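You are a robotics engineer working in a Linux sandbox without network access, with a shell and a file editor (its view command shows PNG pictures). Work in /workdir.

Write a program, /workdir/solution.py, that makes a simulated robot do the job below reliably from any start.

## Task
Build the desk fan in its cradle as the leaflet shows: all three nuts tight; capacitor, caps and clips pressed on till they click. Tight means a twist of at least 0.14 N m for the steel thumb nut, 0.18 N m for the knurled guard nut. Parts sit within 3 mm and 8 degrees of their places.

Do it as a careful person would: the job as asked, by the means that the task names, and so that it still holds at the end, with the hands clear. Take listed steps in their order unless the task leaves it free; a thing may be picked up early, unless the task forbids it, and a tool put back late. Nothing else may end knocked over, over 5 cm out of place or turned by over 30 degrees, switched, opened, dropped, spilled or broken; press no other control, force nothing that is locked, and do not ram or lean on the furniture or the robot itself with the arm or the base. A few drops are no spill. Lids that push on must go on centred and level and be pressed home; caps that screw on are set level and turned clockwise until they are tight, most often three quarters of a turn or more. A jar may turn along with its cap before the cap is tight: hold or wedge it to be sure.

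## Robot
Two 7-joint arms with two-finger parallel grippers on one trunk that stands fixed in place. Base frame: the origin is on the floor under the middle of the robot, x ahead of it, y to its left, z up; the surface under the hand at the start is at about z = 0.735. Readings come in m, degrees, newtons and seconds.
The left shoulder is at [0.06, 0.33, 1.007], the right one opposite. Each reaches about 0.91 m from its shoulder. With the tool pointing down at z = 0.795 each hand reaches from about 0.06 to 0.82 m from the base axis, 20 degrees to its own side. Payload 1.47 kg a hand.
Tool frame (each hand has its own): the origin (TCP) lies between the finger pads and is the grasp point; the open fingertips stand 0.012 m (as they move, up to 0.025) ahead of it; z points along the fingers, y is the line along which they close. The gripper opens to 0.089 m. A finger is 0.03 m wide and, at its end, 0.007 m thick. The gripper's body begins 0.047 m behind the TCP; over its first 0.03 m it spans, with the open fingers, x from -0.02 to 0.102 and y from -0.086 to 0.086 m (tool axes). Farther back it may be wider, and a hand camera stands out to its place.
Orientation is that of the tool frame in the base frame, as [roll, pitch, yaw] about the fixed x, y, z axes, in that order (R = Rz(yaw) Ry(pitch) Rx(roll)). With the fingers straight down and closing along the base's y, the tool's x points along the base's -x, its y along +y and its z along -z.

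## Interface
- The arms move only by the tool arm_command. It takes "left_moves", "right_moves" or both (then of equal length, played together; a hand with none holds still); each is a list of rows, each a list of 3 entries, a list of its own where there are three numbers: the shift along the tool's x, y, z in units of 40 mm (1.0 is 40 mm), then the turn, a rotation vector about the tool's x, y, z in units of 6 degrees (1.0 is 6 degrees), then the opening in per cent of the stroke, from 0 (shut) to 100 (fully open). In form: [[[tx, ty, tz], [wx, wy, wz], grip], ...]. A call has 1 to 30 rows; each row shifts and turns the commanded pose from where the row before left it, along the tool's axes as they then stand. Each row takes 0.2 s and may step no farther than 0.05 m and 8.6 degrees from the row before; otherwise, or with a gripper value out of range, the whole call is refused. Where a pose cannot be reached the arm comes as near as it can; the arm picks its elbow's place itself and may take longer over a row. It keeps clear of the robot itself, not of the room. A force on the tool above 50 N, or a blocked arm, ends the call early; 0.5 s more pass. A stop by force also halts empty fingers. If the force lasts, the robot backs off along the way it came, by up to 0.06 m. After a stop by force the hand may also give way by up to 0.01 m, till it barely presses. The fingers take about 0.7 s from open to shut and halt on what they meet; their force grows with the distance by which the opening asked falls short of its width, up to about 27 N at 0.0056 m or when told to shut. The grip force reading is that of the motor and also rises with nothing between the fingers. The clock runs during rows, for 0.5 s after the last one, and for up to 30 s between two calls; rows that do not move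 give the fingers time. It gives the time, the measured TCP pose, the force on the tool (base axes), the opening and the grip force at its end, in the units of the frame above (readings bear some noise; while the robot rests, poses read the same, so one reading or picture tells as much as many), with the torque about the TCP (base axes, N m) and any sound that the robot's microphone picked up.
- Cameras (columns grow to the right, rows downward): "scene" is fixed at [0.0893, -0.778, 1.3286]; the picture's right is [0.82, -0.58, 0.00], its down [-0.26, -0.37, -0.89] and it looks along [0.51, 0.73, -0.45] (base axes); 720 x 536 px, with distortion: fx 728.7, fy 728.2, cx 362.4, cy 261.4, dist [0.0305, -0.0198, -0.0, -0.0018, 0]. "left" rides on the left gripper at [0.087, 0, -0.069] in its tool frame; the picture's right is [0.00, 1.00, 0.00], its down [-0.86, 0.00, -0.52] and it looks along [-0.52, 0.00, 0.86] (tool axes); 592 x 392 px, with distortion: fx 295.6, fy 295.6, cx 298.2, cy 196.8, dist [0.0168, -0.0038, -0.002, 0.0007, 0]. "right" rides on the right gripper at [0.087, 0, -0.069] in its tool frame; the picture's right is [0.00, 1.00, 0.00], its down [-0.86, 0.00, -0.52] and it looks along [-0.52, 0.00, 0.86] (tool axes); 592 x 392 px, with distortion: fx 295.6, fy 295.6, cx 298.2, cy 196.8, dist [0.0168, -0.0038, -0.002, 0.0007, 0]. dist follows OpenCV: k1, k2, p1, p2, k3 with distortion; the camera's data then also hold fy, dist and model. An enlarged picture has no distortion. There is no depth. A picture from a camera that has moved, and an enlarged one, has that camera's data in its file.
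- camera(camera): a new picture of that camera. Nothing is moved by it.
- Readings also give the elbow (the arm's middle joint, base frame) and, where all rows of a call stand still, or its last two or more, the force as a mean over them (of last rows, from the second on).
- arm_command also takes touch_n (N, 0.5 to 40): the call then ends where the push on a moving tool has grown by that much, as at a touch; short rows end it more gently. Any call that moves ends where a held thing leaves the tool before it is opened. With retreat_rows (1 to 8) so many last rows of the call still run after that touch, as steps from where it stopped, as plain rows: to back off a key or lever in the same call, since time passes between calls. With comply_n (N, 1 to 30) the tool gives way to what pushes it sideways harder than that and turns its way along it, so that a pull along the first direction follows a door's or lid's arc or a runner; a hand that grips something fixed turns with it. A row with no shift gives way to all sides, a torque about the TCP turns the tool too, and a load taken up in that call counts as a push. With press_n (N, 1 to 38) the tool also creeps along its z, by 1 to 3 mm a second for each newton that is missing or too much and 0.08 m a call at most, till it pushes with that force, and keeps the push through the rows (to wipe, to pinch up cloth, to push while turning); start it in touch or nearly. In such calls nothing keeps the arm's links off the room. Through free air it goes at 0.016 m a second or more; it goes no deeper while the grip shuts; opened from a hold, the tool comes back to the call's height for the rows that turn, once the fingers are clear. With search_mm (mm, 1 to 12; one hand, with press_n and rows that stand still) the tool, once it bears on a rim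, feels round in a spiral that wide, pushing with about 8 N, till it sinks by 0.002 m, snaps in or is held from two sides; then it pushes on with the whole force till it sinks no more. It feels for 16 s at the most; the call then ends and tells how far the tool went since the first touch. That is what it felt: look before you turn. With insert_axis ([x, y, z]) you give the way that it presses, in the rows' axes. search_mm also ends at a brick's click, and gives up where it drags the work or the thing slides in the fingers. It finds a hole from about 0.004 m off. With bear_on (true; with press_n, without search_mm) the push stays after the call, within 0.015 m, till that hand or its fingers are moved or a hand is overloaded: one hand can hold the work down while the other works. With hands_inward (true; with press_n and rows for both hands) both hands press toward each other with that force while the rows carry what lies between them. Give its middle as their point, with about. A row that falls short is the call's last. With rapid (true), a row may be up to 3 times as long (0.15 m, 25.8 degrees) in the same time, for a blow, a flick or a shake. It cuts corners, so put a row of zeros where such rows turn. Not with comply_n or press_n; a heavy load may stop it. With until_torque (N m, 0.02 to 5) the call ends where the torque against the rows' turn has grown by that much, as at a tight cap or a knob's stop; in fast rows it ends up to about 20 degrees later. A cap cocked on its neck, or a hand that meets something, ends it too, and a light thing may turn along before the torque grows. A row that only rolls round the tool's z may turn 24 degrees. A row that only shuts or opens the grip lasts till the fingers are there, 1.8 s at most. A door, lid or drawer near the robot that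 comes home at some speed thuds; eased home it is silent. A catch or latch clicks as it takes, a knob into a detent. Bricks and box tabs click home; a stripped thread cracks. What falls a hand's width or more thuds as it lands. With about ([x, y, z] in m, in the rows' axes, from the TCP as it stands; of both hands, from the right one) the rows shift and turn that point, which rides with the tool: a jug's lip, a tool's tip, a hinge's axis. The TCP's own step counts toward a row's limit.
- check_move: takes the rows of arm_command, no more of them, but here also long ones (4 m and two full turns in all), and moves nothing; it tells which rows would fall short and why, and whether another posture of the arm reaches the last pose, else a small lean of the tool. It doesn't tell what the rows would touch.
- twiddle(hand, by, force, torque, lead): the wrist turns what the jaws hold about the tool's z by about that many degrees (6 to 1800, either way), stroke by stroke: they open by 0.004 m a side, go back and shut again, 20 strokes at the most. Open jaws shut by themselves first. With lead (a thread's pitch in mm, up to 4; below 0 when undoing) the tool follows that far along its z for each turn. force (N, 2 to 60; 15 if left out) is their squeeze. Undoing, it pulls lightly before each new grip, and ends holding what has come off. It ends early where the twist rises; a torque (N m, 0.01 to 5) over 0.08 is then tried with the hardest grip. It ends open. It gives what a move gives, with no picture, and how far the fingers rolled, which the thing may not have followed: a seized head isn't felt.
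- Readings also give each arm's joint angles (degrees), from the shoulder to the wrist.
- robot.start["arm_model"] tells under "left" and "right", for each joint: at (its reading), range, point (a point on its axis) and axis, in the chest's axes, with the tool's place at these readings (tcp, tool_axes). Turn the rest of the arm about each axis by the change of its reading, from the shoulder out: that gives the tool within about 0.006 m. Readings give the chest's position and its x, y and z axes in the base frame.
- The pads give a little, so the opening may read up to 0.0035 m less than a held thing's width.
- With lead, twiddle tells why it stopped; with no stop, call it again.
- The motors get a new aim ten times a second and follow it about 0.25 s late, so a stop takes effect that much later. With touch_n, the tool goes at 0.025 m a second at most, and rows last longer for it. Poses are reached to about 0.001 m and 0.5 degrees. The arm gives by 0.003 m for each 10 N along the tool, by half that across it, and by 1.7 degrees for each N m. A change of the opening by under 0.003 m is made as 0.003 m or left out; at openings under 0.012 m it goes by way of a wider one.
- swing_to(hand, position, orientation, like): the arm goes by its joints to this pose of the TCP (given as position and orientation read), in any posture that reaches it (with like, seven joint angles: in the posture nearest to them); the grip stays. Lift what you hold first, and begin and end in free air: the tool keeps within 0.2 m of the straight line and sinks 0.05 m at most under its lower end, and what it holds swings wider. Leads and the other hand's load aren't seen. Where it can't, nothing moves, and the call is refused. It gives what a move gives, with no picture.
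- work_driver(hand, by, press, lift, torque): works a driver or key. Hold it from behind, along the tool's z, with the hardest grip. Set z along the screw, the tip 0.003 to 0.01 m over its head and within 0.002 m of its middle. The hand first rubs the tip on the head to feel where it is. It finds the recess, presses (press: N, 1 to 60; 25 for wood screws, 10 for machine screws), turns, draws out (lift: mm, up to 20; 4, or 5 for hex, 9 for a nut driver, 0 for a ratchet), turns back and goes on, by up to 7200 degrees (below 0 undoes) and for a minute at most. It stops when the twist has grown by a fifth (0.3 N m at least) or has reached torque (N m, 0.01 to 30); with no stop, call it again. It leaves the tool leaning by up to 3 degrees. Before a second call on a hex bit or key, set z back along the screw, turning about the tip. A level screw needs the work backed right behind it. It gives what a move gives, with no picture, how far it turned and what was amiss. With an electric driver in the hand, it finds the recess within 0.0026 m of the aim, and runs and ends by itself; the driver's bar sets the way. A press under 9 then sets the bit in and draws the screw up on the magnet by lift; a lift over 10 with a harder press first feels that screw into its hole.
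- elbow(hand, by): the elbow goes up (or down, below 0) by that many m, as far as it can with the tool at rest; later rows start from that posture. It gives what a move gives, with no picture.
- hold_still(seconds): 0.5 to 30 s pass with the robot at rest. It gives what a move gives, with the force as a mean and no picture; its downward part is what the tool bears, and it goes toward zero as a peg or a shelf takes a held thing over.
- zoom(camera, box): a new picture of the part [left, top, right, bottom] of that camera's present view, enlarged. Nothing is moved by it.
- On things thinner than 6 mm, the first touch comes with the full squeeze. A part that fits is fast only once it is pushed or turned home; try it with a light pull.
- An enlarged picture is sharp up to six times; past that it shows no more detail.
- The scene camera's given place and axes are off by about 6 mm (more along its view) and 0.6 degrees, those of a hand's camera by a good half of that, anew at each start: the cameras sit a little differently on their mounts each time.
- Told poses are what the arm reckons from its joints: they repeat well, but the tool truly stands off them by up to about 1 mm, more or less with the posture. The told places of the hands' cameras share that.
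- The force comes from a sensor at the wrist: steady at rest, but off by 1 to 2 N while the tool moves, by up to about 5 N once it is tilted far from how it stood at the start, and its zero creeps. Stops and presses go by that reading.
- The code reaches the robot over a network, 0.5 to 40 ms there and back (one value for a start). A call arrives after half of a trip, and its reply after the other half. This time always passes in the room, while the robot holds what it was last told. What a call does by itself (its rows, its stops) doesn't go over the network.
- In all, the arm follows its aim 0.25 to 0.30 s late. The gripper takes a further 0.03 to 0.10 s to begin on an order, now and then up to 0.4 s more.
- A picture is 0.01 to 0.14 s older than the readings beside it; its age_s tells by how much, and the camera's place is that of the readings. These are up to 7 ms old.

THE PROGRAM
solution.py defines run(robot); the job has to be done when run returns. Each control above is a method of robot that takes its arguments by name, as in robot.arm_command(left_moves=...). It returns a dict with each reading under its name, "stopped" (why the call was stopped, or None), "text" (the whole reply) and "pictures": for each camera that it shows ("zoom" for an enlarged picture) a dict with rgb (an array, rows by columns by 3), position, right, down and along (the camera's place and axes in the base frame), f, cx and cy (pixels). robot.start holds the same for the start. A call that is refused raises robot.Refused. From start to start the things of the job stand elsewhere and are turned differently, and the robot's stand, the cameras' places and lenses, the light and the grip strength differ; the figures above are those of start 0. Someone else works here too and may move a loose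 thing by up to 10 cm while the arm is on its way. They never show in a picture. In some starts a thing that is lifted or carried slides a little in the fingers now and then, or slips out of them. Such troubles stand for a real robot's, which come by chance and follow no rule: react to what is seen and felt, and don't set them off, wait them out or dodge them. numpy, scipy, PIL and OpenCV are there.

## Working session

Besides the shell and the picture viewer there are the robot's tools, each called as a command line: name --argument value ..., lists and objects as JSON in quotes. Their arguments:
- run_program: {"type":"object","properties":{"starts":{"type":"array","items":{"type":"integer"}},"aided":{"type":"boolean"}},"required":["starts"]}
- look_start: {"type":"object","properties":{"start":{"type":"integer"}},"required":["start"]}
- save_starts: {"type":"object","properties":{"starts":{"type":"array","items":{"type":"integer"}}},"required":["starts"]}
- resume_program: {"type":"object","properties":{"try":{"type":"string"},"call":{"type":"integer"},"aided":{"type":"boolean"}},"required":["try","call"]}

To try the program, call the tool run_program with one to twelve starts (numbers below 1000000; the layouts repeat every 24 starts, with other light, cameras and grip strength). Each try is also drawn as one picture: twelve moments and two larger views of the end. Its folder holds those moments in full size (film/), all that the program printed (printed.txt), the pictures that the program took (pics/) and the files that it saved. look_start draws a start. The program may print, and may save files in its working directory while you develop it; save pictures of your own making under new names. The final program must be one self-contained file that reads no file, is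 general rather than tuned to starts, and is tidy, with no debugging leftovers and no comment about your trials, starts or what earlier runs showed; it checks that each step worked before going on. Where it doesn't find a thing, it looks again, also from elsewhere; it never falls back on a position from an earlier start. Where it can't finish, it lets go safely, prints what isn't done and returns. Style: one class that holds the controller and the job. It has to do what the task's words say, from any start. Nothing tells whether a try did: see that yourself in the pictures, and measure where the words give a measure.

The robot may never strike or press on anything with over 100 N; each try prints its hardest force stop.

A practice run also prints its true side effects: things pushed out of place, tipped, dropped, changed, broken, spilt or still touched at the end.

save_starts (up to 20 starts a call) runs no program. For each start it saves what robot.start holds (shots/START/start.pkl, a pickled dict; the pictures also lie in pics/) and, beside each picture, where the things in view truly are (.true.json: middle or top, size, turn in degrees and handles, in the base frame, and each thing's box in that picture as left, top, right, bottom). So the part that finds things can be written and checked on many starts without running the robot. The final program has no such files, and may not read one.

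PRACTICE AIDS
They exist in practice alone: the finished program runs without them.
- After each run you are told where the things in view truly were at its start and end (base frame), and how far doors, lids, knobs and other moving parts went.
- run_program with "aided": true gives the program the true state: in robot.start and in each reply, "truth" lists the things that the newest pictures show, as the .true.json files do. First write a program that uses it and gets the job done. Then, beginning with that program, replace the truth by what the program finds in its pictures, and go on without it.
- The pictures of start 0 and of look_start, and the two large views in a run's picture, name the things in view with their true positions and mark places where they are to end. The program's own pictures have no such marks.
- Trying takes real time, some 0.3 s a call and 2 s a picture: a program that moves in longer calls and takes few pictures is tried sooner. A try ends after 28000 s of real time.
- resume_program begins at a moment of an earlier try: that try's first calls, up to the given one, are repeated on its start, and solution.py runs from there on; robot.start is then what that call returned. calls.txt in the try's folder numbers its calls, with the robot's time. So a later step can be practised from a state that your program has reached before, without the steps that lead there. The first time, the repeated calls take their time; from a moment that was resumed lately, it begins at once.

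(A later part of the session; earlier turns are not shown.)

run_program --starts '[59,60,64,47,51,53,78,55]'

```text
start 59: the program ran to its end; ended at 1351 s after 733 calls; force stops 0; side effects: none; picture: runs/030_start59/film.png
truly, at the start (base frame, m): bronze bush middle [0.496, -0.291, 0.741], turned 4.0 degrees; oil wick ring middle [0.587, -0.22, 0.739], turned -166.0 degrees; motor stator middle [0.481, -0.374, 0.753], turned -148.0 degrees; motor rotor middle [0.639, -0.214, 0.752], turned -178.0 degrees; thrust collar middle [0.485, -0.167, 0.74], turned 90.0 degrees; spacer sleeve middle [0.655, -0.244, 0.741], turned 110.0 degrees; spacer sleeve middle [0.444, -0.207, 0.741], turned 167.0 degrees; motor end bell middle [0.423, 0.01, 0.754], turned -127.0 degrees; rear fan guard middle [0.752, 0.283, 0.757], turned 12.0 degrees; fan propeller middle [0.511, 0.233, 0.744], turned -161.0 degrees; front fan guard middle [0.673, -0.359, 0.754], turned -2.0 degrees; steel thumb nut middle [0.519, -0.234, 0.741], turned 72.0 degrees; steel thumb nut middle [0.448, -0.086, 0.741], turned 96.0 degrees; motor capacitor middle [0.351, -0.215, 0.743], turned -126.0 degrees; knurled guard nut middle [0.631, 0.033, 0.74], turned -161.0 degrees; spinner cap middle [0.683, -0.042, 0.742], turned 128.0 degrees
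truly, at the end (base frame, m): oil wick ring middle [0.59, -0.057, 0.76], turned -137.0 degrees; motor stator middle [0.589, -0.057, 0.785], turned -90.0 degrees; motor rotor middle [0.59, -0.058, 0.817], turned -123.0 degrees; thrust collar middle [0.589, -0.058, 0.8], turned 100.0 degrees; spacer sleeve middle [0.59, -0.104, 0.801], turned 110.0 degrees; spacer sleeve middle [0.59, -0.009, 0.801], turned -129.0 degrees; motor end bell middle [0.59, -0.057, 0.826], turned -89.0 degrees; rear fan guard middle [0.59, -0.058, 0.853], turned -90.0 degrees; fan propeller middle [0.582, -0.053, 0.857], turned 150.0 degrees; front fan guard middle [0.591, -0.058, 0.88], turned 90.0 degrees; steel thumb nut middle [0.59, -0.105, 0.818], turned 88.0 degrees; steel thumb nut middle [0.59, -0.009, 0.818], turned 102.0 degrees; motor capacitor middle [0.54, -0.057, 0.763], turned -90.0 degrees; knurled guard nut middle [0.59, -0.057, 0.839], turned -113.0 degrees; spinner cap middle [0.59, -0.058, 0.874], turned 128.0 degrees; rim clip middle [0.59, 0.038, 0.872], turned 166.0 degrees
Setback: the front guard is not where it was.
The fan is built.

start 60: the program ran to its end; ended at 1302 s after 702 calls; force stops 0; side effects: none; picture: runs/030_start60/film.png
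truly, at the start (base frame, m): bronze bush middle [0.53, 0.002, 0.741], turned -82.0 degrees; oil wick ring middle [0.758, -0.216, 0.739], turned -49.0 degrees; motor stator middle [0.378, -0.254, 0.753], turned 161.0 degrees; motor rotor middle [0.771, -0.131, 0.752], turned 96.0 degrees; thrust collar middle [0.447, 0.025, 0.74], turned 79.0 degrees; spacer sleeve middle [0.44, -0.147, 0.741], turned 56.0 degrees; spacer sleeve middle [0.528, -0.048, 0.741], turned -99.0 degrees; motor end bell middle [0.513, -0.404, 0.754], turned -100.0 degrees; rear fan guard middle [0.76, 0.148, 0.757], turned -90.0 degrees; fan propeller middle [0.437, 0.169, 0.744], turned 68.0 degrees; front fan guard middle [0.742, -0.397, 0.754], turned 3.0 degrees; steel thumb nut middle [0.629, -0.223, 0.741], turned -13.0 degrees; steel thumb nut middle [0.523, -0.169, 0.741], turned 86.0 degrees; motor capacitor middle [0.731, -0.063, 0.743], turned -139.0 degrees; knurled guard nut middle [0.566, 0.166, 0.74], turned 123.0 degrees; spinner cap middle [0.592, 0.075, 0.742], turned -142.0 degrees
truly, at the end (base frame, m): bronze bush middle [0.64, -0.106, 0.762], turned -85.0 degrees; oil wick ring middle [0.639, -0.107, 0.76], turned 26.0 degrees; motor stator middle [0.64, -0.106, 0.785], turned 90.0 degrees; thrust collar middle [0.639, -0.107, 0.8], turned 55.0 degrees; spacer sleeve middle [0.64, -0.155, 0.801], turned 84.0 degrees; spacer sleeve middle [0.64, -0.058, 0.801], turned -54.0 degrees; motor end bell middle [0.64, -0.107, 0.826], turned -90.0 degrees; rear fan guard middle [0.641, -0.107, 0.853], turned -91.0 degrees; fan propeller middle [0.648, -0.102, 0.857], turned 30.0 degrees; front fan guard middle [0.642, -0.107, 0.88], turned 89.0 degrees; steel thumb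 nut middle [0.64, -0.155, 0.818], turned -9.0 degrees; steel thumb nut middle [0.64, -0.059, 0.818], turned 108.0 degrees; motor capacitor middle [0.59, -0.107, 0.763], turned -90.0 degrees; knurled guard nut middle [0.64, -0.107, 0.839], turned 82.0 degrees; spinner cap middle [0.64, -0.107, 0.874], turned -157.0 degrees; rim clip middle [0.639, -0.203, 0.872], turned -105.0 degrees
Setback: the rear guard is not where it was.
Setback: the guard clip would not go home.
The fan is built.

start 64: the program ran to its end; ended at 1380 s after 726 calls; force stops 0; side effects: none; picture: runs/030_start64/film.png
truly, at the start (base frame, m): bronze bush middle [0.429, 0.033, 0.741], turned -164.0 degrees; oil wick ring middle [0.473, 0.167, 0.739], turned -84.0 degrees; motor stator middle [0.516, -0.242, 0.753], turned 94.0 degrees; motor rotor middle [0.565, -0.134, 0.795], turned 178.0 degrees; thrust collar middle [0.531, 0.09, 0.74], turned 79.0 degrees; spacer sleeve middle [0.584, 0.263, 0.741], turned 136.0 degrees; spacer sleeve middle [0.462, 0.008, 0.741], turned -45.0 degrees; motor end bell middle [0.628, -0.015, 0.754], turned 149.0 degrees; rear fan guard middle [0.773, 0.47, 0.757], turned 95.0 degrees; fan propeller middle [0.569, 0.377, 0.744], turned -59.0 degrees; front fan guard middle [0.771, -0.211, 0.754], turned -3.0 degrees; steel thumb nut middle [0.519, -0.086, 0.741], turned 97.0 degrees; steel thumb nut middle [0.534, -0.012, 0.741], turned 178.0 degrees; motor capacitor middle [0.781, 0.3, 0.743], turned 160.0 degrees; knurled guard nut middle [0.745, 0.044, 0.74], turned 10.0 degrees; spinner cap middle [0.496, 0.257, 0.742], turned -82.0 degrees
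truly, at the end (base frame, m): bronze bush middle [0.64, 0.093, 0.762], turned -149.0 degrees; oil wick ring middle [0.639, 0.093, 0.76], turned -117.0 degrees; motor stator middle [0.64, 0.093, 0.785], turned 90.0 degrees; motor rotor middle [0.64, 0.093, 0.817], turned -167.0 degrees; thrust collar middle [0.64, 0.093, 0.8], turned 91.0 degrees; spacer sleeve middle [0.64, 0.141, 0.801], turned 61.0 degrees; spacer sleeve middle [0.64, 0.045, 0.801], turned -59.0 degrees; motor end bell middle [0.64, 0.092, 0.826], turned 90.0 degrees; rear fan guard middle [0.641, 0.093, 0.853], turned 90.0 degrees; fan propeller middle [0.64, 0.083, 0.857], turned -90.0 degrees; front fan guard middle [0.641, 0.093, 0.88], turned 90.0 degrees; steel thumb nut middle [0.64, 0.045, 0.818], turned 59.0 degrees; steel thumb nut middle [0.64, 0.141, 0.818], turned 128.0 degrees; motor capacitor middle [0.59, 0.093, 0.763], turned -90.0 degrees; knurled guard nut middle [0.64, 0.092, 0.839], turned 17.0 degrees; spinner cap middle [0.64, 0.093, 0.874], turned -82.0 degrees
Setback: the capacitor is not between the fingers.
Setback: the capacitor did not stay as it was set down.
The fan is built.

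start 47: the program ran to its end; ended at 2965 s after 1457 calls; force stops 0; side effects: none; picture: runs/030_start47/film.png
truly, at the start (base frame, m): bronze bush middle [0.505, -0.01, 0.741], turned -156.0 degrees; oil wick ring middle [0.748, -0.078, 0.739], turned -119.0 degrees; motor stator middle [0.509, -0.237, 0.753], turned 34.0 degrees; motor rotor middle [0.714, -0.196, 0.795], turned -46.0 degrees; thrust collar middle [0.662, -0.152, 0.74], turned 174.0 degrees; spacer sleeve middle [0.516, 0.026, 0.741], turned -174.0 degrees; spacer sleeve middle [0.648, -0.081, 0.741], turned 157.0 degrees; motor end bell middle [0.322, -0.385, 0.754], turned 154.0 degrees; rear fan guard middle [0.71, 0.198, 0.757], turned -90.0 degrees; fan propeller middle [0.416, 0.235, 0.744], turned 168.0 degrees; front fan guard middle [0.726, -0.349, 0.754], turned -1.0 degrees; steel thumb nut middle [0.471, -0.071, 0.741], turned -42.0 degrees; steel thumb nut middle [0.343, -0.122, 0.741], turned 101.0 degrees; motor capacitor middle [0.553, 0.163, 0.743], turned 98.0 degrees; knurled guard nut middle [0.676, -0.027, 0.74], turned 135.0 degrees; spinner cap middle [0.614, -0.138, 0.742], turned -171.0 degrees
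truly, at the end (base frame, m): bronze bush middle [0.59, -0.056, 0.762], turned -136.0 degrees; motor stator middle [0.59, -0.057, 0.785], turned 90.0 degrees; motor rotor middle [0.59, -0.056, 0.817], turned -27.0 degrees; thrust collar middle [0.59, -0.056, 0.8], turned -134.0 degrees; spacer sleeve middle [0.59, -0.008, 0.801], turned 127.0 degrees; spacer sleeve middle [0.793, -0.101, 0.741], turned -180.0 degrees; motor end bell middle [0.322, -0.385, 0.754], turned 154.0 degrees; rear fan guard middle [0.71, 0.198, 0.757], turned -90.0 degrees; fan propeller middle [0.416, 0.235, 0.744], turned 168.0 degrees; front fan guard middle [0.726, -0.349, 0.754], turned -1.0 degrees; steel thumb nut middle [0.471, -0.071, 0.741], turned -42.0 degrees; steel thumb nut middle [0.343, -0.122, 0.741], turned 101.0 degrees; motor capacitor middle [0.37, 0.0, 0.748], turned -90.0 degrees; knurled guard nut middle [0.391, -0.201, 0.74], turned 120.0 degrees; spinner cap middle [0.391, -0.301, 0.742], turned 102.0 degrees; rim clip middle [0.438, 0.064, 0.743], turned -111.0 degrees
Setback: the capacitor is not between the fingers.
Setback: the stator has slipped out of the fingers.
Setback: the spacer sleeve has slipped out of the fingers.
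Setback: the spacer sleeve was not found.
Setback: the spacer sleeve was not found.
Setback: the spacer sleeve was not found.
Setback: the spacer sleeve was not found.
Setback: the spacer sleeve was not found.
Setback: the spacer sleeve was not found.
Setback: the spacer sleeve was not found.
Stopped: the spacer sleeve could not be fitted. Not fitted: spacer sleeve, end bell, thumb nut, thumb nut, capacitor, rear guard, guard nut, propeller, spinner cap, front guard, guard clip, guard clip, badge cap

start 51: the program ran to its end; ended at 1365 s after 720 calls; force stops 0; side effects: none; picture: runs/030_start51/film.png
truly, at the start (base frame, m): bronze bush middle [0.766, 0.136, 0.741], turned 67.0 degrees; oil wick ring middle [0.473, 0.179, 0.739], turned -87.0 degrees; motor stator middle [0.483, -0.042, 0.753], turned -5.0 degrees; motor rotor middle [0.775, 0.048, 0.752], turned -88.0 degrees; thrust collar middle [0.617, 0.229, 0.74], turned -30.0 degrees; spacer sleeve middle [0.562, 0.21, 0.741], turned 61.0 degrees; spacer sleeve middle [0.591, -0.03, 0.741], turned 116.0 degrees; motor end bell middle [0.397, -0.142, 0.754], turned -178.0 degrees; rear fan guard middle [0.76, 0.348, 0.757], turned -90.0 degrees; fan propeller middle [0.584, 0.348, 0.744], turned -98.0 degrees; front fan guard middle [0.729, -0.148, 0.754], turned -5.0 degrees; steel thumb nut middle [0.532, -0.17, 0.741], turned -176.0 degrees; steel thumb nut middle [0.464, -0.242, 0.741], turned 131.0 degrees; motor capacitor middle [0.426, 0.278, 0.743], turned 125.0 degrees; knurled guard nut middle [0.404, 0.137, 0.74], turned -163.0 degrees; spinner cap middle [0.702, 0.202, 0.742], turned 138.0 degrees
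truly, at the end (base frame, m): bronze bush middle [0.639, 0.093, 0.762], turned 51.0 degrees; oil wick ring middle [0.64, 0.093, 0.76], turned -118.0 degrees; motor stator middle [0.64, 0.093, 0.785], turned 90.0 degrees; motor rotor middle [0.639, 0.093, 0.817], turned -102.0 degrees; thrust collar middle [0.639, 0.093, 0.8], turned -40.0 degrees; spacer sleeve middle [0.639, 0.141, 0.801], turned 14.0 degrees; spacer sleeve middle [0.64, 0.046, 0.801], turned 79.0 degrees; motor end bell middle [0.639, 0.094, 0.826], turned -90.0 degrees; rear fan guard middle [0.64, 0.094, 0.853], turned -90.0 degrees; fan propeller middle [0.639, 0.083, 0.857], turned -90.0 degrees; front fan guard middle [0.641, 0.094, 0.88], turned 90.0 degrees; steel thumb nut middle [0.64, 0.141, 0.818], turned 139.0 degrees; steel thumb nut middle [0.64, 0.045, 0.818], turned 152.0 degrees; motor capacitor middle [0.59, 0.093, 0.763], turned 90.0 degrees; knurled guard nut middle [0.639, 0.094, 0.839], turned -156.0 degrees; spinner cap middle [0.639, 0.093, 0.874], turned 124.0 degrees
Setback: the end bell is not between the fingers.
The fan is built.

start 53: the program ran to its end; ended at 1611 s after 801 calls; force stops 0; side effects: df boss is still touched; df front is still touched; picture: runs/030_start53/film.png
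truly, at the start (base frame, m): bronze bush middle [0.513, -0.08, 0.741], turned 13.0 degrees; oil wick ring middle [0.667, -0.082, 0.739], turned -119.0 degrees; motor stator middle [0.502, -0.27, 0.753], turned -177.0 degrees; motor rotor middle [0.732, -0.091, 0.752], turned 93.0 degrees; thrust collar middle [0.685, -0.204, 0.74], turned -53.0 degrees; spacer sleeve middle [0.481, 0.024, 0.741], turned -22.0 degrees; spacer sleeve middle [0.406, -0.446, 0.741], turned -45.0 degrees; motor end bell middle [0.298, -0.244, 0.754], turned -165.0 degrees; rear fan guard middle [0.683, 0.213, 0.757], turned -93.0 degrees; fan propeller middle [0.4, 0.236, 0.744], turned -85.0 degrees; front fan guard middle [0.695, -0.326, 0.754], turned 2.0 degrees; steel thumb nut middle [0.523, -0.166, 0.741], turned -11.0 degrees; steel thumb nut middle [0.383, -0.097, 0.741], turned -164.0 degrees; motor capacitor middle [0.503, 0.125, 0.743], turned 11.0 degrees; knurled guard nut middle [0.315, 0.011, 0.74], turned 48.0 degrees; spinner cap middle [0.66, 0.023, 0.742], turned 78.0 degrees
truly, at the end (base frame, m): bronze bush middle [0.59, -0.057, 0.762], turned 59.0 degrees; oil wick ring middle [0.59, -0.056, 0.76], turned -90.0 degrees; motor stator middle [0.591, -0.057, 0.785], turned -90.0 degrees; motor rotor middle [0.59, -0.057, 0.817], turned 132.0 degrees; thrust collar middle [0.59, -0.057, 0.8], turned -60.0 degrees; spacer sleeve middle [0.59, -0.008, 0.801], turned 5.0 degrees; motor end bell middle [0.591, -0.057, 0.826], turned -90.0 degrees; rear fan guard middle [0.59, -0.057, 0.853], turned -90.0 degrees; fan propeller middle [0.591, -0.067, 0.857], turned -90.0 degrees; front fan guard middle [0.591, -0.058, 0.88], turned 90.0 degrees; steel thumb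 nut middle [0.59, -0.105, 0.818], turned 8.0 degrees; steel thumb nut middle [0.59, -0.009, 0.818], turned -161.0 degrees; motor capacitor middle [0.54, -0.057, 0.763], turned 90.0 degrees; knurled guard nut middle [0.591, -0.057, 0.839], turned 53.0 degrees; spinner cap middle [0.59, -0.057, 0.874], turned 93.0 degrees; rim clip middle [0.59, 0.039, 0.872], turned 113.0 degrees
Setback: the stator is not where it was.
Setback: the front guard is not seen on its seat.
Setback: the badge cap would not go home.
Setback: the right hand did not get where it was sent.
Setback: the right hand did not get where it was sent.
Setback: the right hand did not get where it was sent.
Setback: the right hand did not get where it was sent.
Setback: the right hand did not get where it was sent.
Setback: the right hand did not get where it was sent.
Setback: the right hand did not get where it was sent.
Stopped: the badge cap could not be fitted. Not fitted: badge cap
The hand could not be parked: the right hand did not get where it was sent.

start 78: the program ran to its end; ended at 1319 s after 701 calls; force stops 0; side effects: none; picture: runs/030_start78/film.png
truly, at the start (base frame, m): bronze bush middle [0.509, 0.188, 0.741], turned 43.0 degrees; oil wick ring middle [0.781, -0.056, 0.739], turned 164.0 degrees; motor stator middle [0.354, -0.228, 0.753], turned 9.0 degrees; motor rotor middle [0.564, 0.115, 0.795], turned 12.0 degrees; thrust collar middle [0.487, -0.178, 0.74], turned -56.0 degrees; spacer sleeve middle [0.809, 0.06, 0.741], turned -83.0 degrees; spacer sleeve middle [0.589, -0.086, 0.741], turned -64.0 degrees; motor end bell middle [0.432, -0.008, 0.754], turned 19.0 degrees; rear fan guard middle [0.725, 0.294, 0.757], turned -76.0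 degrees; fan propeller middle [0.409, 0.269, 0.744], turned -91.0 degrees; front fan guard middle [0.72, -0.255, 0.754], turned -1.0 degrees; steel thumb nut middle [0.565, -0.263, 0.741], turned -42.0 degrees; steel thumb nut middle [0.724, -0.041, 0.741], turned -154.0 degrees; motor capacitor middle [0.712, 0.111, 0.743], turned 34.0 degrees; knurled guard nut middle [0.424, 0.113, 0.74], turned -10.0 degrees; spinner cap middle [0.716, 0.056, 0.742], turned -121.0 degrees
truly, at the end (base frame, m): bronze bush middle [0.64, 0.043, 0.762], turned 31.0 degrees; motor stator middle [0.64, 0.044, 0.785], turned 90.0 degrees; motor rotor middle [0.64, 0.043, 0.817], turned 14.0 degrees; thrust collar middle [0.64, 0.043, 0.8], turned -54.0 degrees; spacer sleeve middle [0.64, 0.091, 0.801], turned -98.0 degrees; spacer sleeve middle [0.639, -0.005, 0.801], turned -35.0 degrees; motor end bell middle [0.64, 0.043, 0.826], turned 90.0 degrees; rear fan guard middle [0.641, 0.043, 0.853], turned -89.0 degrees; fan propeller middle [0.64, 0.033, 0.857], turned -90.0 degrees; front fan guard middle [0.641, 0.044, 0.88], turned 91.0 degrees; steel thumb nut middle [0.64, -0.005, 0.818], turned -14.0 degrees; steel thumb nut middle [0.64, 0.091, 0.818], turned -145.0 degrees; motor capacitor middle [0.59, 0.043, 0.763], turned -90.0 degrees; knurled guard nut middle [0.64, 0.043, 0.839], turned -22.0 degrees; spinner cap middle [0.64, 0.043, 0.874], turned -152.0 degrees; rim clip middle [0.639, 0.139, 0.872], turned 112.0 degrees
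The fan is built.

start 55: the program ran to its end; ended at 1139 s after 645 calls; force stops 0; side effects: none; picture: runs/030_start55/film.png
truly, at the start (base frame, m): bronze bush middle [0.61, 0.063, 0.741], turned -86.0 degrees; oil wick ring middle [0.76, -0.145, 0.739], turned 29.0 degrees; motor stator middle [0.578, -0.276, 0.753], turned -76.0 degrees; motor rotor middle [0.601, -0.392, 0.795], turned 36.0 degrees; thrust collar middle [0.536, 0.178, 0.74], turned -138.0 degrees; spacer sleeve middle [0.758, -0.076, 0.741], turned -39.0 degrees; spacer sleeve middle [0.398, -0.274, 0.741], turned -87.0 degrees; motor end bell middle [0.513, -0.488, 0.754], turned -150.0 degrees; rear fan guard middle [0.849, 0.258, 0.757], turned 169.0 degrees; fan propeller middle [0.377, 0.124, 0.744], turned -156.0 degrees; front fan guard middle [0.75, -0.379, 0.754], turned 0.0 degrees; steel thumb nut middle [0.439, -0.318, 0.741], turned -73.0 degrees; steel thumb nut middle [0.714, -0.24, 0.741], turned -143.0 degrees; motor capacitor middle [0.654, 0.095, 0.743], turned 43.0 degrees; knurled guard nut middle [0.387, -0.007, 0.74], turned 17.0 degrees; spinner cap middle [0.584, 0.115, 0.742], turned -138.0 degrees
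truly, at the end (base frame, m): bronze bush middle [0.64, -0.106, 0.762], turned -76.0 degrees; oil wick ring middle [0.639, -0.107, 0.76], turned 74.0 degrees; motor stator middle [0.64, -0.106, 0.785], turned -90.0 degrees; thrust collar middle [0.64, -0.106, 0.8], turned -156.0 degrees; spacer sleeve middle [0.64, -0.155, 0.801], turned -50.0 degrees; motor end bell middle [0.64, -0.106, 0.826], turned -90.0 degrees; rear fan guard middle [0.64, -0.106, 0.853], turned 90.0 degrees; fan propeller middle [0.631, -0.101, 0.857], turned 150.0 degrees; front fan guard middle [0.641, -0.106, 0.88], turned 90.0 degrees; steel thumb nut middle [0.64, -0.155, 0.818], turned -37.0 degrees; steel thumb nut middle [0.64, -0.059, 0.818], turned -126.0 degrees; motor capacitor middle [0.59, -0.107, 0.763], turned -90.0 degrees; knurled guard nut middle [0.64, -0.106, 0.839], turned -22.0 degrees; spinner cap middle [0.64, -0.106, 0.874], turned -167.0 degrees; rim clip middle [0.64, -0.202, 0.872], turned -40.0 degrees; rim clip middle [0.641, -0.01, 0.872], turned -70.0 degrees
The fan is built.
```

```bash
cd /workdir; dev/ex $(ls runs | grep ^030) | cut -c1-170 | head -120
```

```text
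== 030_start47
 take capacitor [553.3 164.5 742.9] (left, 9.0, -48, -4, 1.5
! capacitor is not between the fingers.
 hunt2 capacitor 5 13s 0.49 [236 94 9] s90
 RETRIEVE capacitor (([236., 94., 9]), 90, 0.49) TRUE {}
 take stator [509.1 -236.5 753 ] (right, 0.8, 0, 0, 11.0
! stator has slipped out of the fingers.
 hunt4 stator 5 29s 0.56 [-111 83 19] s0
 RETRIEVE stator (([-111., 83., 19]), 0, 0.56) TRUE {}
 take spacer sleeve [649.1 -80.3 741 ] (right, 5.9, 0, 8, 2.0
! spacer sleeve has slipped out of the fingers.
 hunt15 spacer sleeve 3 2s 0.15 [-404 -214 6] s90
 RETRIEVE spacer sleeve None TRUE {}
! spacer sleeve was not found.
 hunt23 spacer sleeve 3 3s 0.15 [-404 -215 6] s90
 RETRIEVE spacer sleeve None TRUE {}
! spacer sleeve was not found.
 hunt30 spacer sleeve 3 2s 0.14 [-404 -215 6] s90
 RETRIEVE spacer sleeve None TRUE {}
! spacer sleeve was not found.
 hunt37 spacer sleeve 3 2s 0.14 [-404 -215 6] s90
 RETRIEVE spacer sleeve None TRUE {}
! spacer sleeve was not found.
 hunt45 spacer sleeve 3 2s 0.15 [-404 -215 6] s90
 RETRIEVE spacer sleeve None TRUE {}
! spacer sleeve was not found.
 hunt53 spacer sleeve 3 2s 0.15 [-404 -215 6] s90
 RETRIEVE spacer sleeve None TRUE {}
! spacer sleeve was not found.
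 hunt61 spacer sleeve 5 3s 0.18 [273 176 12] s51; -0.04 [283 170 6] s90
 RETRIEVE spacer sleeve None TRUE {}
! spacer sleeve was not found.
PRINT Stopped: the spacer sleeve could not be fitted Not fitted: spacer sleeve, end bell, thumb nut, thumb nut, capacitor, rear gu
== 030_start51
 take end bell [397.7 -142.1 754.5] (left, 2.0, 0, 0, 27.5
! end bell is not between the fingers.
 hunt2 end bell 5 31s 0.49 [-155 193 20] s0
 RETRIEVE end bell (([-155., 193., 20]), 0, 0.49) TRUE {}
 insert 15s height 156.13
PRINT The fan is built.
== 030_start53
 take stator [502.7 -268.8 752.9] (right, 0.8, 0, 0, 11.0
! stator is not where it was.
 hunt2 stator 5 28s 0.48 [-169 33 19] s0
 RETRIEVE stator (([-169., 33., 19]), 0, 0.48) TRUE {}
 insert 17s height 126.26
! front guard is not seen on its seat.
 hunt6 front guard 16 8s 0.26 [-2 -1 146] s0
 RETRIEVE front guard (([-1., -1., 147]), 0, 0.34) TRUE {}
 SLID badge cap True 0.48 [7.1 0.5 1.6 -0.2 23.7 3.3] 2s
! badge cap would not go home.
! right hand did not get where it was sent.
PRINT Stopped: the badge cap could not be fitted Not fitted: badge cap
PRINT The hand could not be parked: the right hand did not get where it was sent.
== 030_start55
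 insert 17s height 156.54
PRINT The fan is built.
== 030_start59
 take front guard [672.7 -359.1 754.3] (right, 1.7, 0, 0, 29.500000000000004
! front guard is not where it was.
 hunt2 front guard 5 48s 0.52 [-300 -168 21] s0
 RETRIEVE front guard (([-300., -168., 21]), 0, 0.52) TRUE {}
 insert 16s height 156.15
PRINT The fan is built.
== 030_start60
 take rear guard [762.3 150.1 759.1] (left, 2.4, 0, 0, 21.0
! rear guard is not where it was.
 hunt2 rear guard 5 45s 0.52 [258 -42 24] s0
 RETRIEVE rear guard (([258., -42., 24]), 0, 0.52) TRUE {}
 SLID guard clip True 0.44 [2.5 0.1 -3.6 0.3 -1.9 0.8] 3s
! guard clip would not go home.
 insert 20s height 156.04
PRINT The fan is built.
== 030_start64
 take capacitor [782.7 302.4 742.8] (left, 7.9, 48, 4, -4.0
! capacitor is not between the fingers.
 hunt2 capacitor 3 13s 0.50 [250 -184 8] s90
 RETRIEVE capacitor (([250., -184., 8]), 90, 0.5) TRUE {}
 SLID capacitor True 0.69 [-2.5 -0 5.9 0.1 4 -0.2] 2s
! capacitor did not stay as it was set down.
 hunt4 capacitor 5 16s 0.51 [7 293 8] s90
 RETRIEVE capacitor (([7., 293., 8]), 90, 0.51) TRUE {}
 insert 17s height 155.71
PRINT The fan is built.
== 030_start78
 insert 18s height 156.24
PRINT The fan is built.
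```

```bash
cd /workdir; grep -n "STEP 15" -A135 runs/030_start53/log.txt | grep -v "missing" | sed 's/ F \[/ F[/; s/  */ /g' | cut -c1-175 | head -125
```

```text
588:STEP 15 front guard clock 1067.70 real 1644
589- #551 arm_c l 13 t 1071.10 [564.7 0.5 990.8] F[-0.8, 0.0, -0.2] T 0.03 az 114 j3 -22 w 88.40 0.10 
590- #553 arm_c l 1 t 1072.60 [ 564.1 0.8 1029.7] F[-0.6, 0.4, 0.3] T 0.02 az 114 j3 -22 w 88.40 0.00 
591- #554 swing l 0 t 1073.80 [ 564.4 0.8 1029.9] F[-0.9, 0.2, 0.1] T 0.02 az 114 j3 0 w 88.40 0.10 
592- #555 arm_c l 15 t 1078.20 [ 603.4 -44.9 1003. ] F[-0.8, 0.1, -0.3] T 0.00 az 39 j3 6 w 88.40 0.10 
593- #557 arm_c l 15 t 1081.80 [ 603.3 -66.2 1003.1] F[-1.1, 0.1, -0.1] T 0.02 az -36 j3 22 w 88.40 0.10 
594- #559 arm_c l 2 t 1082.90 [ 603.6 -66.2 1043. ] F[-0.9, -0.2, 0.0] T 0.03 az -36 j3 21 w 88.40 0.00 
595- #560 swing l 0 t 1084.10 [ 603.9 -65.9 1042.6] F[-1.0, 0.3, -0.3] T 0.02 az -36 j3 1 w 88.40 0.10 
596- #561 arm_c l 15 t 1087.70 [ 584.1 -71.7 1002.9] F[-0.8, 0.2, -0.5] T 0.03 az -111 j3 16 w 88.40 0.00 
597- #563 arm_c l 2 t 1088.70 [ 580. -69.1 1043.2] F[-1.1, 0.1, -0.5] T 0.03 az -111 j3 17 w 88.40 0.10 
598- #564 swing l 0 t 1089.70 [ 580. -69.4 1042.8] F[-1.0, -0.1, -0.5] T 0.03 az -111 j3 2 w 88.40 0.10 
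599- #565 arm_c l 15 t 1093.20 [528.6 -49.5 990.4] F[-0.4, 0.1, 0.0] T 0.02 az 174 j3 11 w 88.40 0.10 
600- fit106 measure_twist rear guard sup 0.51 col 0.04 d [ 0.2 -0.6 1.5] [ 0. -0. -0.1] at [-0.6 -0.2 97.5] slant 0.00
601- take front guard [ 694.9 -325.2 755. ] ('right', 2.0, 0, 0, 29.500000000000004, 'open', 36, 'az', -28, 60)
602- #567 arm_c l 30 t 1103.50 [ 404.3 501.6 1060.1] F[-0.9, 0.1, -0.3] T 0.00 az -6 j3 -15 w 88.40 0.20 
603- #568 arm_c l 2 t 1104.50 [ 400.2 520.7 1060. ] F[-0.7, 0.0, -0.1] T 0.00 az 0 j3 -16 w 88.40 0.00 
604- #569 swing l 0 t 1105.60 [ 400.1 520.6 1060.5] F[-0.8, 0.1, -0.1] T 0.00 az 0 j3 0 w 88.40 0.10 
605- #570 arm_c r 22 t 1111.20 [ 695.8 -326.8 853.7] F[-0.4, 0.9, -0.1] T -0.01 az -28 j3 9 w 55.90 0.20 
606- #571 arm_c r 1 {'touch_n': 10} t 1112.20 [ 696.4 -326.6 844.2] F[0.1, 1.2, 0.4] T 0.00 az -28 j3 8 w 55.90 0.00 
607- fit107 take front guard sup 0.51 col 1.00 d [-0.2 -0.3 0.8] [-0. -0. -0.] at [-269.5 -104. 1.4] slant 0.00
608- #573 arm_c r 3 {'touch_n': 10} t 1114.30 [ 695.8 -327.1 808. ] F[0.1, 1.2, 0.1] T 0.00 az -28 j3 8 w 35.90 0.10 
609- #574 arm_c r 4 {'touch_n': 6} t 1115.60 [ 696.2 -325.9 791.1] F[-0.1, 0.5, 0.4] T 0.00 az -28 j3 8 w 35.90 0.30 
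610- fit108 take front guard sup 0.47 col 0.32 d [-0.2 -0.1 0.4] [-0. -0. -0.1] at [-269.6 -103.8 1.8] slant 0.00
611- #576 arm_c r 1 t 1116.70 [ 696.2 -326.7 790.7] F[-0.4, 1.3, 0.3] T 0.00 az -29 j3 8 w 27.60 28.00 
612- #577 arm_c r 4 t 1118.00 [ 696.3 -326.1 811.2] F[-0.2, 1.2, -0.4] T 0.00 az -29 j3 8 w 27.60 27.60 
613- fit109 weigh_up front guard sup 0.48 col 0.47 d [-0.7 -0.2 0.1] [0.2 0.4 0.3] at [-269.2 -103.9 22.3] slant 0.42
614- #579 arm_c r 22 t 1123.10 [592.9 -55.5 954.9] F[0.0, 1.4, -0.7] T -0.01 az 60 j3 30 w 27.60 28.20 
615- fit110 weigh_up front guard sup 0.44 col 0.38 d [ 0.1 -0.2 0.1] [-0.2 -0.1 -0. ] at [ 0.6 -1. 166.1] slant 0.30
616- fit111 sight rear guard sup 0.41 col 0.44 d [-0.1 -0.7 1.4] [-0. -0. 0.2] at [-0.7 0.1 97.4] slant 0.00
617- #582 arm_c r 1 t 1124.10 [592.1 -57.5 952.6] F[0.1, 1.1, -0.6] T 0.00 az 60 j3 30 w 27.60 27.90 
618- #583 arm_c r 4 {'touch_n': 5} t 1125.50 [592.3 -57. 945. ] F[-0.1, 1.2, -0.5] T 0.00 az 60 j3 30 w 27.60 27.40 
619- #584 arm_c r 9 {'touch_n': 6} t 1128.00 [591.3 -57.7 917.1] F[-1.1, 0.6, -0.6] T -0.11 az 60 j3 29 w 27.60 27.90 stopped in row 9 (right hand): TOUCH 
620- insert 17s height 126.26
621- #585 arm_c r 1 t 1128.90 [592.1 -57.4 918.2] F[0.0, 1.0, 0.4] T -0.01 az 60 j3 29 w 36.90 0.00 
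622- #586 arm_c r 5 t 1130.50 [592.2 -57.7 968.3] F[-0.2, 0.8, -0.1] T -0.01 az 60 j3 30 w 36.90 0.00 
623- fit112 fit_part front guard sup 0.37 col 1.00 d [ 0.5 -0.9 1.9] [-0. -0.1 -0.3] at [ -0.9 -0.5 127.2] slant 0.05
624-PRINT Setback: the front guard is not seen on its seat.
625- #588 arm_c r 5 t 1133.20 [ 591.7 -57.7 1018.1] F[-0.3, 0.9, 0.6] T -0.01 az 60 j3 30 w 36.90 0.00 
626- #589 arm_c r 2 t 1134.30 [ 591.7 -58.3 1057.3] F[-0.3, 0.7, 0.0] T 0.00 az 60 j3 30 w 36.90 0.00 
627- #590 swing r 0 t 1135.70 [ 591.6 -57.7 1056.7] F[-0.3, 1.2, 0.1] T 0.02 az 60 j3 1 w 36.90 0.00 
628- #591 arm_c r 19 t 1140.40 [529.4 -54.9 950.7] F[-0.2, 0.9, 0.2] T -0.02 az 177 j3 16 w 88.90 0.00 
629- #592 arm_c r 1 {'touch_n': 10} t 1141.20 [529.6 -54.8 943.8] F[-0.2, 1.1, 0.6] T -0.02 az 177 j3 16 w 88.90 0.10 
630- #594 arm_c r 2 t 1142.20 [528.9 -54.7 983.7] F[-0.4, 1.1, -0.1] T -0.03 az 177 j3 17 w 88.40 0.00 
631- #595 swing r 0 t 1143.20 [529.4 -54.6 983.8] F[0.0, 0.8, 0.6] T -0.02 az 177 j3 6 w 88.90 0.00 
632- #596 arm_c r 15 t 1146.70 [578.4 3.3 943.8] F[0.1, 0.7, 0.7] T 0.00 az 102 j3 -6 w 88.90 0.00 
633- #598 arm_c r 15 t 1150.30 [606.6 -50. 956.3] F[-0.3, 0.7, 0.5] T -0.02 az 27 j3 -16 w 88.90 0.00 
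634- #600 arm_c r 2 t 1151.30 [606.6 -49.8 996.4] F[-0.1, 0.9, -0.1] T -0.03 az 27 j3 -16 w 88.40 0.00 
635- #601 swing r 0 t 1152.40 [606.6 -49. 996.7] F[-0.2, 1.3, 0.3] T -0.02 az 28 j3 0 w 88.90 0.20 
636- #602 arm_c r 15 t 1156.00 [ 633.2 -103.2 943.8] F[-0.2, 1.0, 0.2] T 0.00 az -48 j3 -10 w 88.90 0.00 
637- #604 arm_c r 15 t 1159.60 [ 557.8 -109.5 943.8] F[0.3, 0.8, 0.6] T -0.01 az -123 j3 -21 w 88.90 0.10 
638- hunt3 front guard 5 47s 0.31 [ -1. -1. 147.] s0
639- #606 arm_c r 2 t 1190.50 [ 557.6 -109.5 983.1] F[-0.3, 0.9, 0.2] T -0.03 az -122 j3 -21 w 88.40 0.10 
640- #607 swing r 0 t 1191.70 [ 557.6 -110.1 983.7] F[-0.6, 0.7, 0.2] T -0.02 az -122 j3 -1 w 88.90 0.10 
641- #608 arm_c r 4 t 1193.10 [ 558.6 -110.5 1019.2] F[-0.4, 0.5, 0.3] T -0.02 az -122 j3 -1 w 88.90 0.20 
642- #610 arm_c r 15 t 1196.70 [ 634.1 -104.3 1018.2] F[-0.2, 0.4, 0.9] T -0.01 az -48 j3 7 w 88.40 0.00 
643- #612 arm_c r 15 t 1200.30 [ 607.8 -49.9 1031.1] F[-0.2, 1.1, 0.0] T -0.02 az 27 j3 18 w 88.90 0.00 
644- #614 arm_c r 2 t 1201.30 [ 607.6 -50.2 1071.1] F[0.1, 0.7, 0.1] T -0.02 az 27 j3 18 w 88.40 0.00 
645- #615 swing r 0 t 1202.40 [ 607.1 -49.6 1071.5] F[-0.3, 0.4, -0.1] T -0.04 az 27 j3 0 w 88.90 0.00 
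646- #616 arm_c r 15 t 1205.90 [ 579.6 3. 1018.5] F[-0.3, 1.1, 0.3] T 0.00 az 102 j3 11 w 88.90 0.10 
647- #618 arm_c r 15 t 1209.50 [ 530.3 -55.4 1019. ] F[-0.4, 0.5, -0.4] T -0.02 az 177 j3 21 w 88.90 0.10 
648- hunt4 front guard 5 63s 0.34 [ -1. -1. 147.] s0; 0.11 [ 22. -58. 20.] s0
649- #620 arm_c r 29 t 1245.90 [ 402.2 -521.5 1059.5] F[0.1, 1.0, 0.1] T -0.01 az 0 j3 -3 w 88.90 0.00 
650- #621 swing r 0 t 1246.70 [ 402. -521.5 1059.7] F[-0.3, 0.9, 0.3] T 0.00 az 0 j3 0 w 88.90 0.10 
651- #622 arm_c l 17 t 1250.70 [ 301.4 240.5 1041. ] F[-0.8, -0.2, 0.1] T 0.00 az 0 j3 23 w 88.40 0.10 
652- #625 arm_c l 2 t 1252.50 [ 301.3 239.3 1080.5] F[-0.5, 0.0, -0.1] T -0.01 az 0 j3 21 w 88.40 0.10 
653- #626 swing l 0 t 1254.00 [ 302.6 240.3 1079.7] F[-0.5, 0.0, 0.1] T -0.01 az 0 j3 1 w 88.40 0.10 
654- #627 arm_c l 13 t 1257.20 [ 502.1 300.3 1039.8] F[-0.6, 0.2, 0.5] T -0.02 az 0 j3 -17 w 88.40 0.00 
655- #630 arm_c l 2 t 1258.20 [ 501.6 300.4 1080. ] F[-0.6, -0.2, -0.1] T 0.01 az 0 j3 -18 w 88.40 0.10 
656- #631 swing l 0 t 1259.50 [ 502.2 299.4 1079.7] F[-0.5, 0.0, 0.4] T 0.00 az 0 j3 0 w 88.40 0.10 
657- #632 arm_c l 12 t 1262.50 [ 682. 270.2 1039.5] F[-0.7, 0.1, 0.2] T -0.01 az 0 j3 1 w 88.40 0.10 
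658- #635 arm_c l 20 t 1267.30 [ 461.4 -0.3 1040. ] F[-0.7, 0.1, 0.2] T -0.01 az 0 j3 19 w 88.40 0.10 
659- #638 arm_c l 29 t 1273.70 [ 398.8 521.1 1059.7] F[-0.5, -0.3, 0.1] T -0.01 az 0 j3 -30 w 88.40 0.00 
660- #639 swing l 0 t 1275.20 [ 400. 519.6 1059.6] F[-0.8, -0.3, 0.1] T -0.01 az 0 j3 1 w 88.40 0.10 
661- #640 arm_c r 17 t 1279.20 [ 304.4 -240.2 1039.7] F[0.0, 0.4, 0.4] T -0.02 az 0 j3 24 w 88.90 0.00 
662- #643 arm_c r 2 t 1280.30 [ 304. -240.8 1079.2] F[-0.3, 0.4, 0.4] T -0.03 az 0 j3 21 w 88.90 0.10 
663- #644 swing r 0 t 1281.90 [ 303.7 -241. 1079.2] F[-0.2, 0.9, 0.4] T -0.04 az 0 j3 0 w 88.90 0.10 
664- #645 arm_c r 13 t 1285.00 [ 503.7 -301.4 1040.3] F[0.1, 0.6, 0.6] T -0.03 az 0 j3 -18 w 88.90 0.10 
665- #648 arm_c r 2 t 1286.10 [ 503.4 -301.7 1079.5] F[-0.1, 0.7, 0.1] T -0.03 az 0 j3 -18 w 88.90 0.10 
666- #649 swing r 0 t 1287.20 [ 504.3 -300.8 1079.1] F[0.0, 0.6, 0.8] T -0.02 az 0 j3 0 w 88.90 0.00 
667- #650 arm_c r 12 t 1290.20 [ 683.9 -270.7 1039.4] F[0.3, 0.7, 0.5] T -0.03 az 0 j3 1 w 88.90 0.10 
668- #653 arm_c r 15 t 1293.80 [ 664.1 -21.7 1039.6] F[-0.3, 0.6, 0.1] T -0.04 az 0 j3 6 w 88.90 0.00 
669- hunt5 front guard 16 18s 0.27 [ -0. -1. 149.] s3
670- #656 arm_c r 30 t 1320.90 [ 402.1 -520.5 1058.4] F[-0.1, 0.7, 0.6] T 0.00 az 0 j3 -22 w 88.90 0.00 
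671- #657 arm_c r 1 t 1321.70 [ 402.3 -520.2 1058.6] F[-0.1, 0.8, 0.3] T 0.01 az 0 j3 -22 w 88.90 0.10 
672- #658 swing r 0 t 1323.00 [ 401.3 -521.5 1059.6] F[-0.2, 0.7, 0.8] T -0.01 az 0 j3 0 w 88.90 0.00 
673- #659 arm_c l 30 t 1329.50 [ 242.1 -1.1 1039.6] F[-0.5, -0.1, -0.1] T 0.00 az 0 j3 55 w 88.40 0.10 
674- #662 arm_c l 2 t 1330.60 [ 242.8 -0.1 1079.9] F[-0.6, -0.1, 0.0] T -0.01 az 0 j3 51 w 88.40 0.10 
675- #663 swing l 0 t 1332.90 [ 242.3 -0.1 1079.6] F[-0.7, 0.2, 0.1] T 0.00 az 0 j3 2 w 88.40 0.10 
676- #664 arm_c l 22 t 1337.90 [ 392.3 360. 1040.9] F[-0.5, -0.2, 0.0] T 0.00 az 0 j3 -38 w 88.40 0.10 
677- #667 arm_c l 2 t 1338.90 [ 392.7 359. 1080.8] F[-0.7, -0.4, -0.2] T 0.01 az 0 j3 -35 w 88.40 0.00 
678- #668 swing l 0 t 1340.90 [ 392.8 359.7 1079.6] F[-0.8, 0.0, 0.2] T -0.01 az 0 j3 0 w 88.40 0.00 
679- #669 arm_c l 14 t 1344.40 [ 622.6 380.3 1039.6] F[-0.5, -0.2, 0.1] T 0.02 az 0 j3 0 w 88.40 0.00 
680- #672 arm_c l 16 t 1348.40 [ 602.9 119.6 1039.9] F[-0.5, -0.2, 0.0] T 0.00 az 0 j3 13 w 88.40 0.10 
681- #675 arm_c l 25 t 1354.00 [ 400.2 520.7 1059.5] F[-0.3, -0.6, -0.2] T -0.02 az 0 j3 -17 w 88.40 0.00 
682- #676 swing l 0 t 1355.20 [ 400. 519.3 1059.7] F[-0.6, 0.0, -0.4] T -0.02 az 0 j3 0 w 88.40 0.00 
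683- #677 arm_c r 24 t 1360.60 [ 393.7 -101. 1039.4] F[-0.1, 0.4, 0.5] T -0.02 az 0 j3 44 w 88.90 0.00 
684- #680 arm_c r 2 t 1361.60 [ 394.1 -101. 1079.4] F[0.1, 0.2, 0.6] T -0.03 az 0 j3 42 w 88.90 0.10 
685- #681 swing r 0 t 1363.50 [ 394. -101.5 1079.2] F[-0.5, 0.7, 0.7] T -0.02 az 0 j3 -1 w 88.90 0.10 
686- #682 arm_c r 17 t 1367.40 [ 393.9 -382.3 1039.8] F[-0.1, 0.8, 0.4] T -0.04 az 0 j3 -29 w 88.90 0.10 
687- #685 arm_c r 2 t 1368.40 [ 393.9 -381.3 1079.3] F[-0.2, 0.5, 0.5] T -0.03 az 0 j3 -27 w 88.40 0.20 
688- #686 swing r 0 t 1370.00 [ 394.4 -380.6 1079.5] F[0.0, 0.5, 0.6] T -0.03 az 0 j3 0 w 88.90 0.10 
689- #687 arm_c r 14 t 1373.30 [ 624.5 -380.7 1039.2] F[-0.4, 0.3, 0.1] T -0.02 az 0 j3 3 w 88.40 0.20 
690- #690 arm_c r 15 t 1377.00 [ 674.3 -140.3 1039.2] F[-0.2, 0.7, 0.7] T -0.04 az 0 j3 11 w 88.40 0.10 
691- hunt6 front guard 16 8s 0.26 [ -2. -1. 146.] s0
692- RETRIEVE front guard (array([ -1., -1., 147.]), 0, 0.34) TRUE {}
693-== checkpoint 16 call 692
694-STEP 16 guard clip clock 1377.00 real 2041
695- take guard clip [436.2 -31.6 742.9] ('right', 3.9, 0, 8, 4.0, 'open', 24, 'az', 90, 90)
696- #693 arm_c r 20 t 1393.00 [437.5 -24.1 872.6] F[-0.2, 1.1, 0.5] T -0.01 az 90 j3 28 w 24.40 0.00 
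697- #694 arm_c r 4 {'touch_n': 10} t 1395.70 [437.3 -24.5 818.4] F[-0.5, 0.3, 0.9] T -0.01 az 90 j3 26 w 24.40 0.00 
698- fit113 take guard clip sup 0.37 col 1.00 d [-0.9 -0.4 0.1] [-0. -0. -0.] at [ 24.8 154.5 0.1] slant 0.00
699- #696 arm_c r 4 {'touch_n': 10} t 1397.80 [437. -25.2 782.4] F[-0.1, 0.7, 0.6] T 0.00 az 90 j3 24 w 24.40 0.00 
700- #697 arm_c r 4 {'touch_n': 6} t 1399.20 [436.6 -24.1 763.6] F[-0.1, 0.6, 0.4] T 0.00 az 90 j3 23 w 24.40 0.10 
701- fit114 take guard clip sup 0.41 col 1.00 d [ 0.1 -0.3 -0. ] [-0. -0. -0.] at [ 24.5 154.4 0.1] slant 0.00
702- #699 arm_c r 1 t 1400.20 [436.9 -24.4 763.7] F[0.0, 0.6, 0.4] T 0.00 az 90 j3 23 w 14.80 28.00 
703- #700 arm_c r 4 t 1401.50 [436.4 -24.1 783.4] F[0.0, 0.5, 0.4] T -0.01 az 90 j3 24 w 14.80 27.90 
704- fit115 weigh_up guard clip sup 0.52 col 0.27 d [ 0.1 -0.2 0.2] [-0.1 -0.3 0. ] at [ 24.6 154.8 19.4] slant 0.26
705- #702 arm_c r 15 t 1405.20 [590.4 49.5 928.9] F[0.2, 0.3, 0.6] T -0.01 az 91 j3 23 w 14.80 28.00 
706- #703 arm_c r 1 {'touch_n': 10} t 1406.10 [590.6 49.1 918.9] F[0.2, 0.5, 0.8] T -0.01 az 91 j3 23 w 14.80 28.20 
707- fit116 weigh_up guard clip sup 0.51 col 0.00 d [-0. 0. 0.1] [-0.1 -0.4 -0. ] at [ 97.2 -0.2 155. ] slant 0.71
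708- fit117 sight rear guard sup 0.34 col 0.00 d [-0.1 -1.6 0.5] [ 0. 0. -0.2] at [-1.6 0.1 96.5] slant 0.00
709- #706 arm_c r 1 t 1407.10 [591.6 47.4 915.9] F[-0.1, 0.4, 0.5] T -0.01 az 91 j3 23 w 14.80 28.00 
710- #707 arm_c r 4 {'touch_n': 5} t 1408.40 [591.4 47.5 909.3] F[-0.2, 0.4, 0.6] T -0.02 az 91 j3 23 w 14.80 28.00 
711- #708 arm_c r 5 {'touch_n': 6} t 1410.00 [591.3 45.6 894.2] F[-2.0, -0.3, 5.2] T -0.03 az 90 j3 23 w 14.80 28.10 
712- insert 19s height 130.17
```

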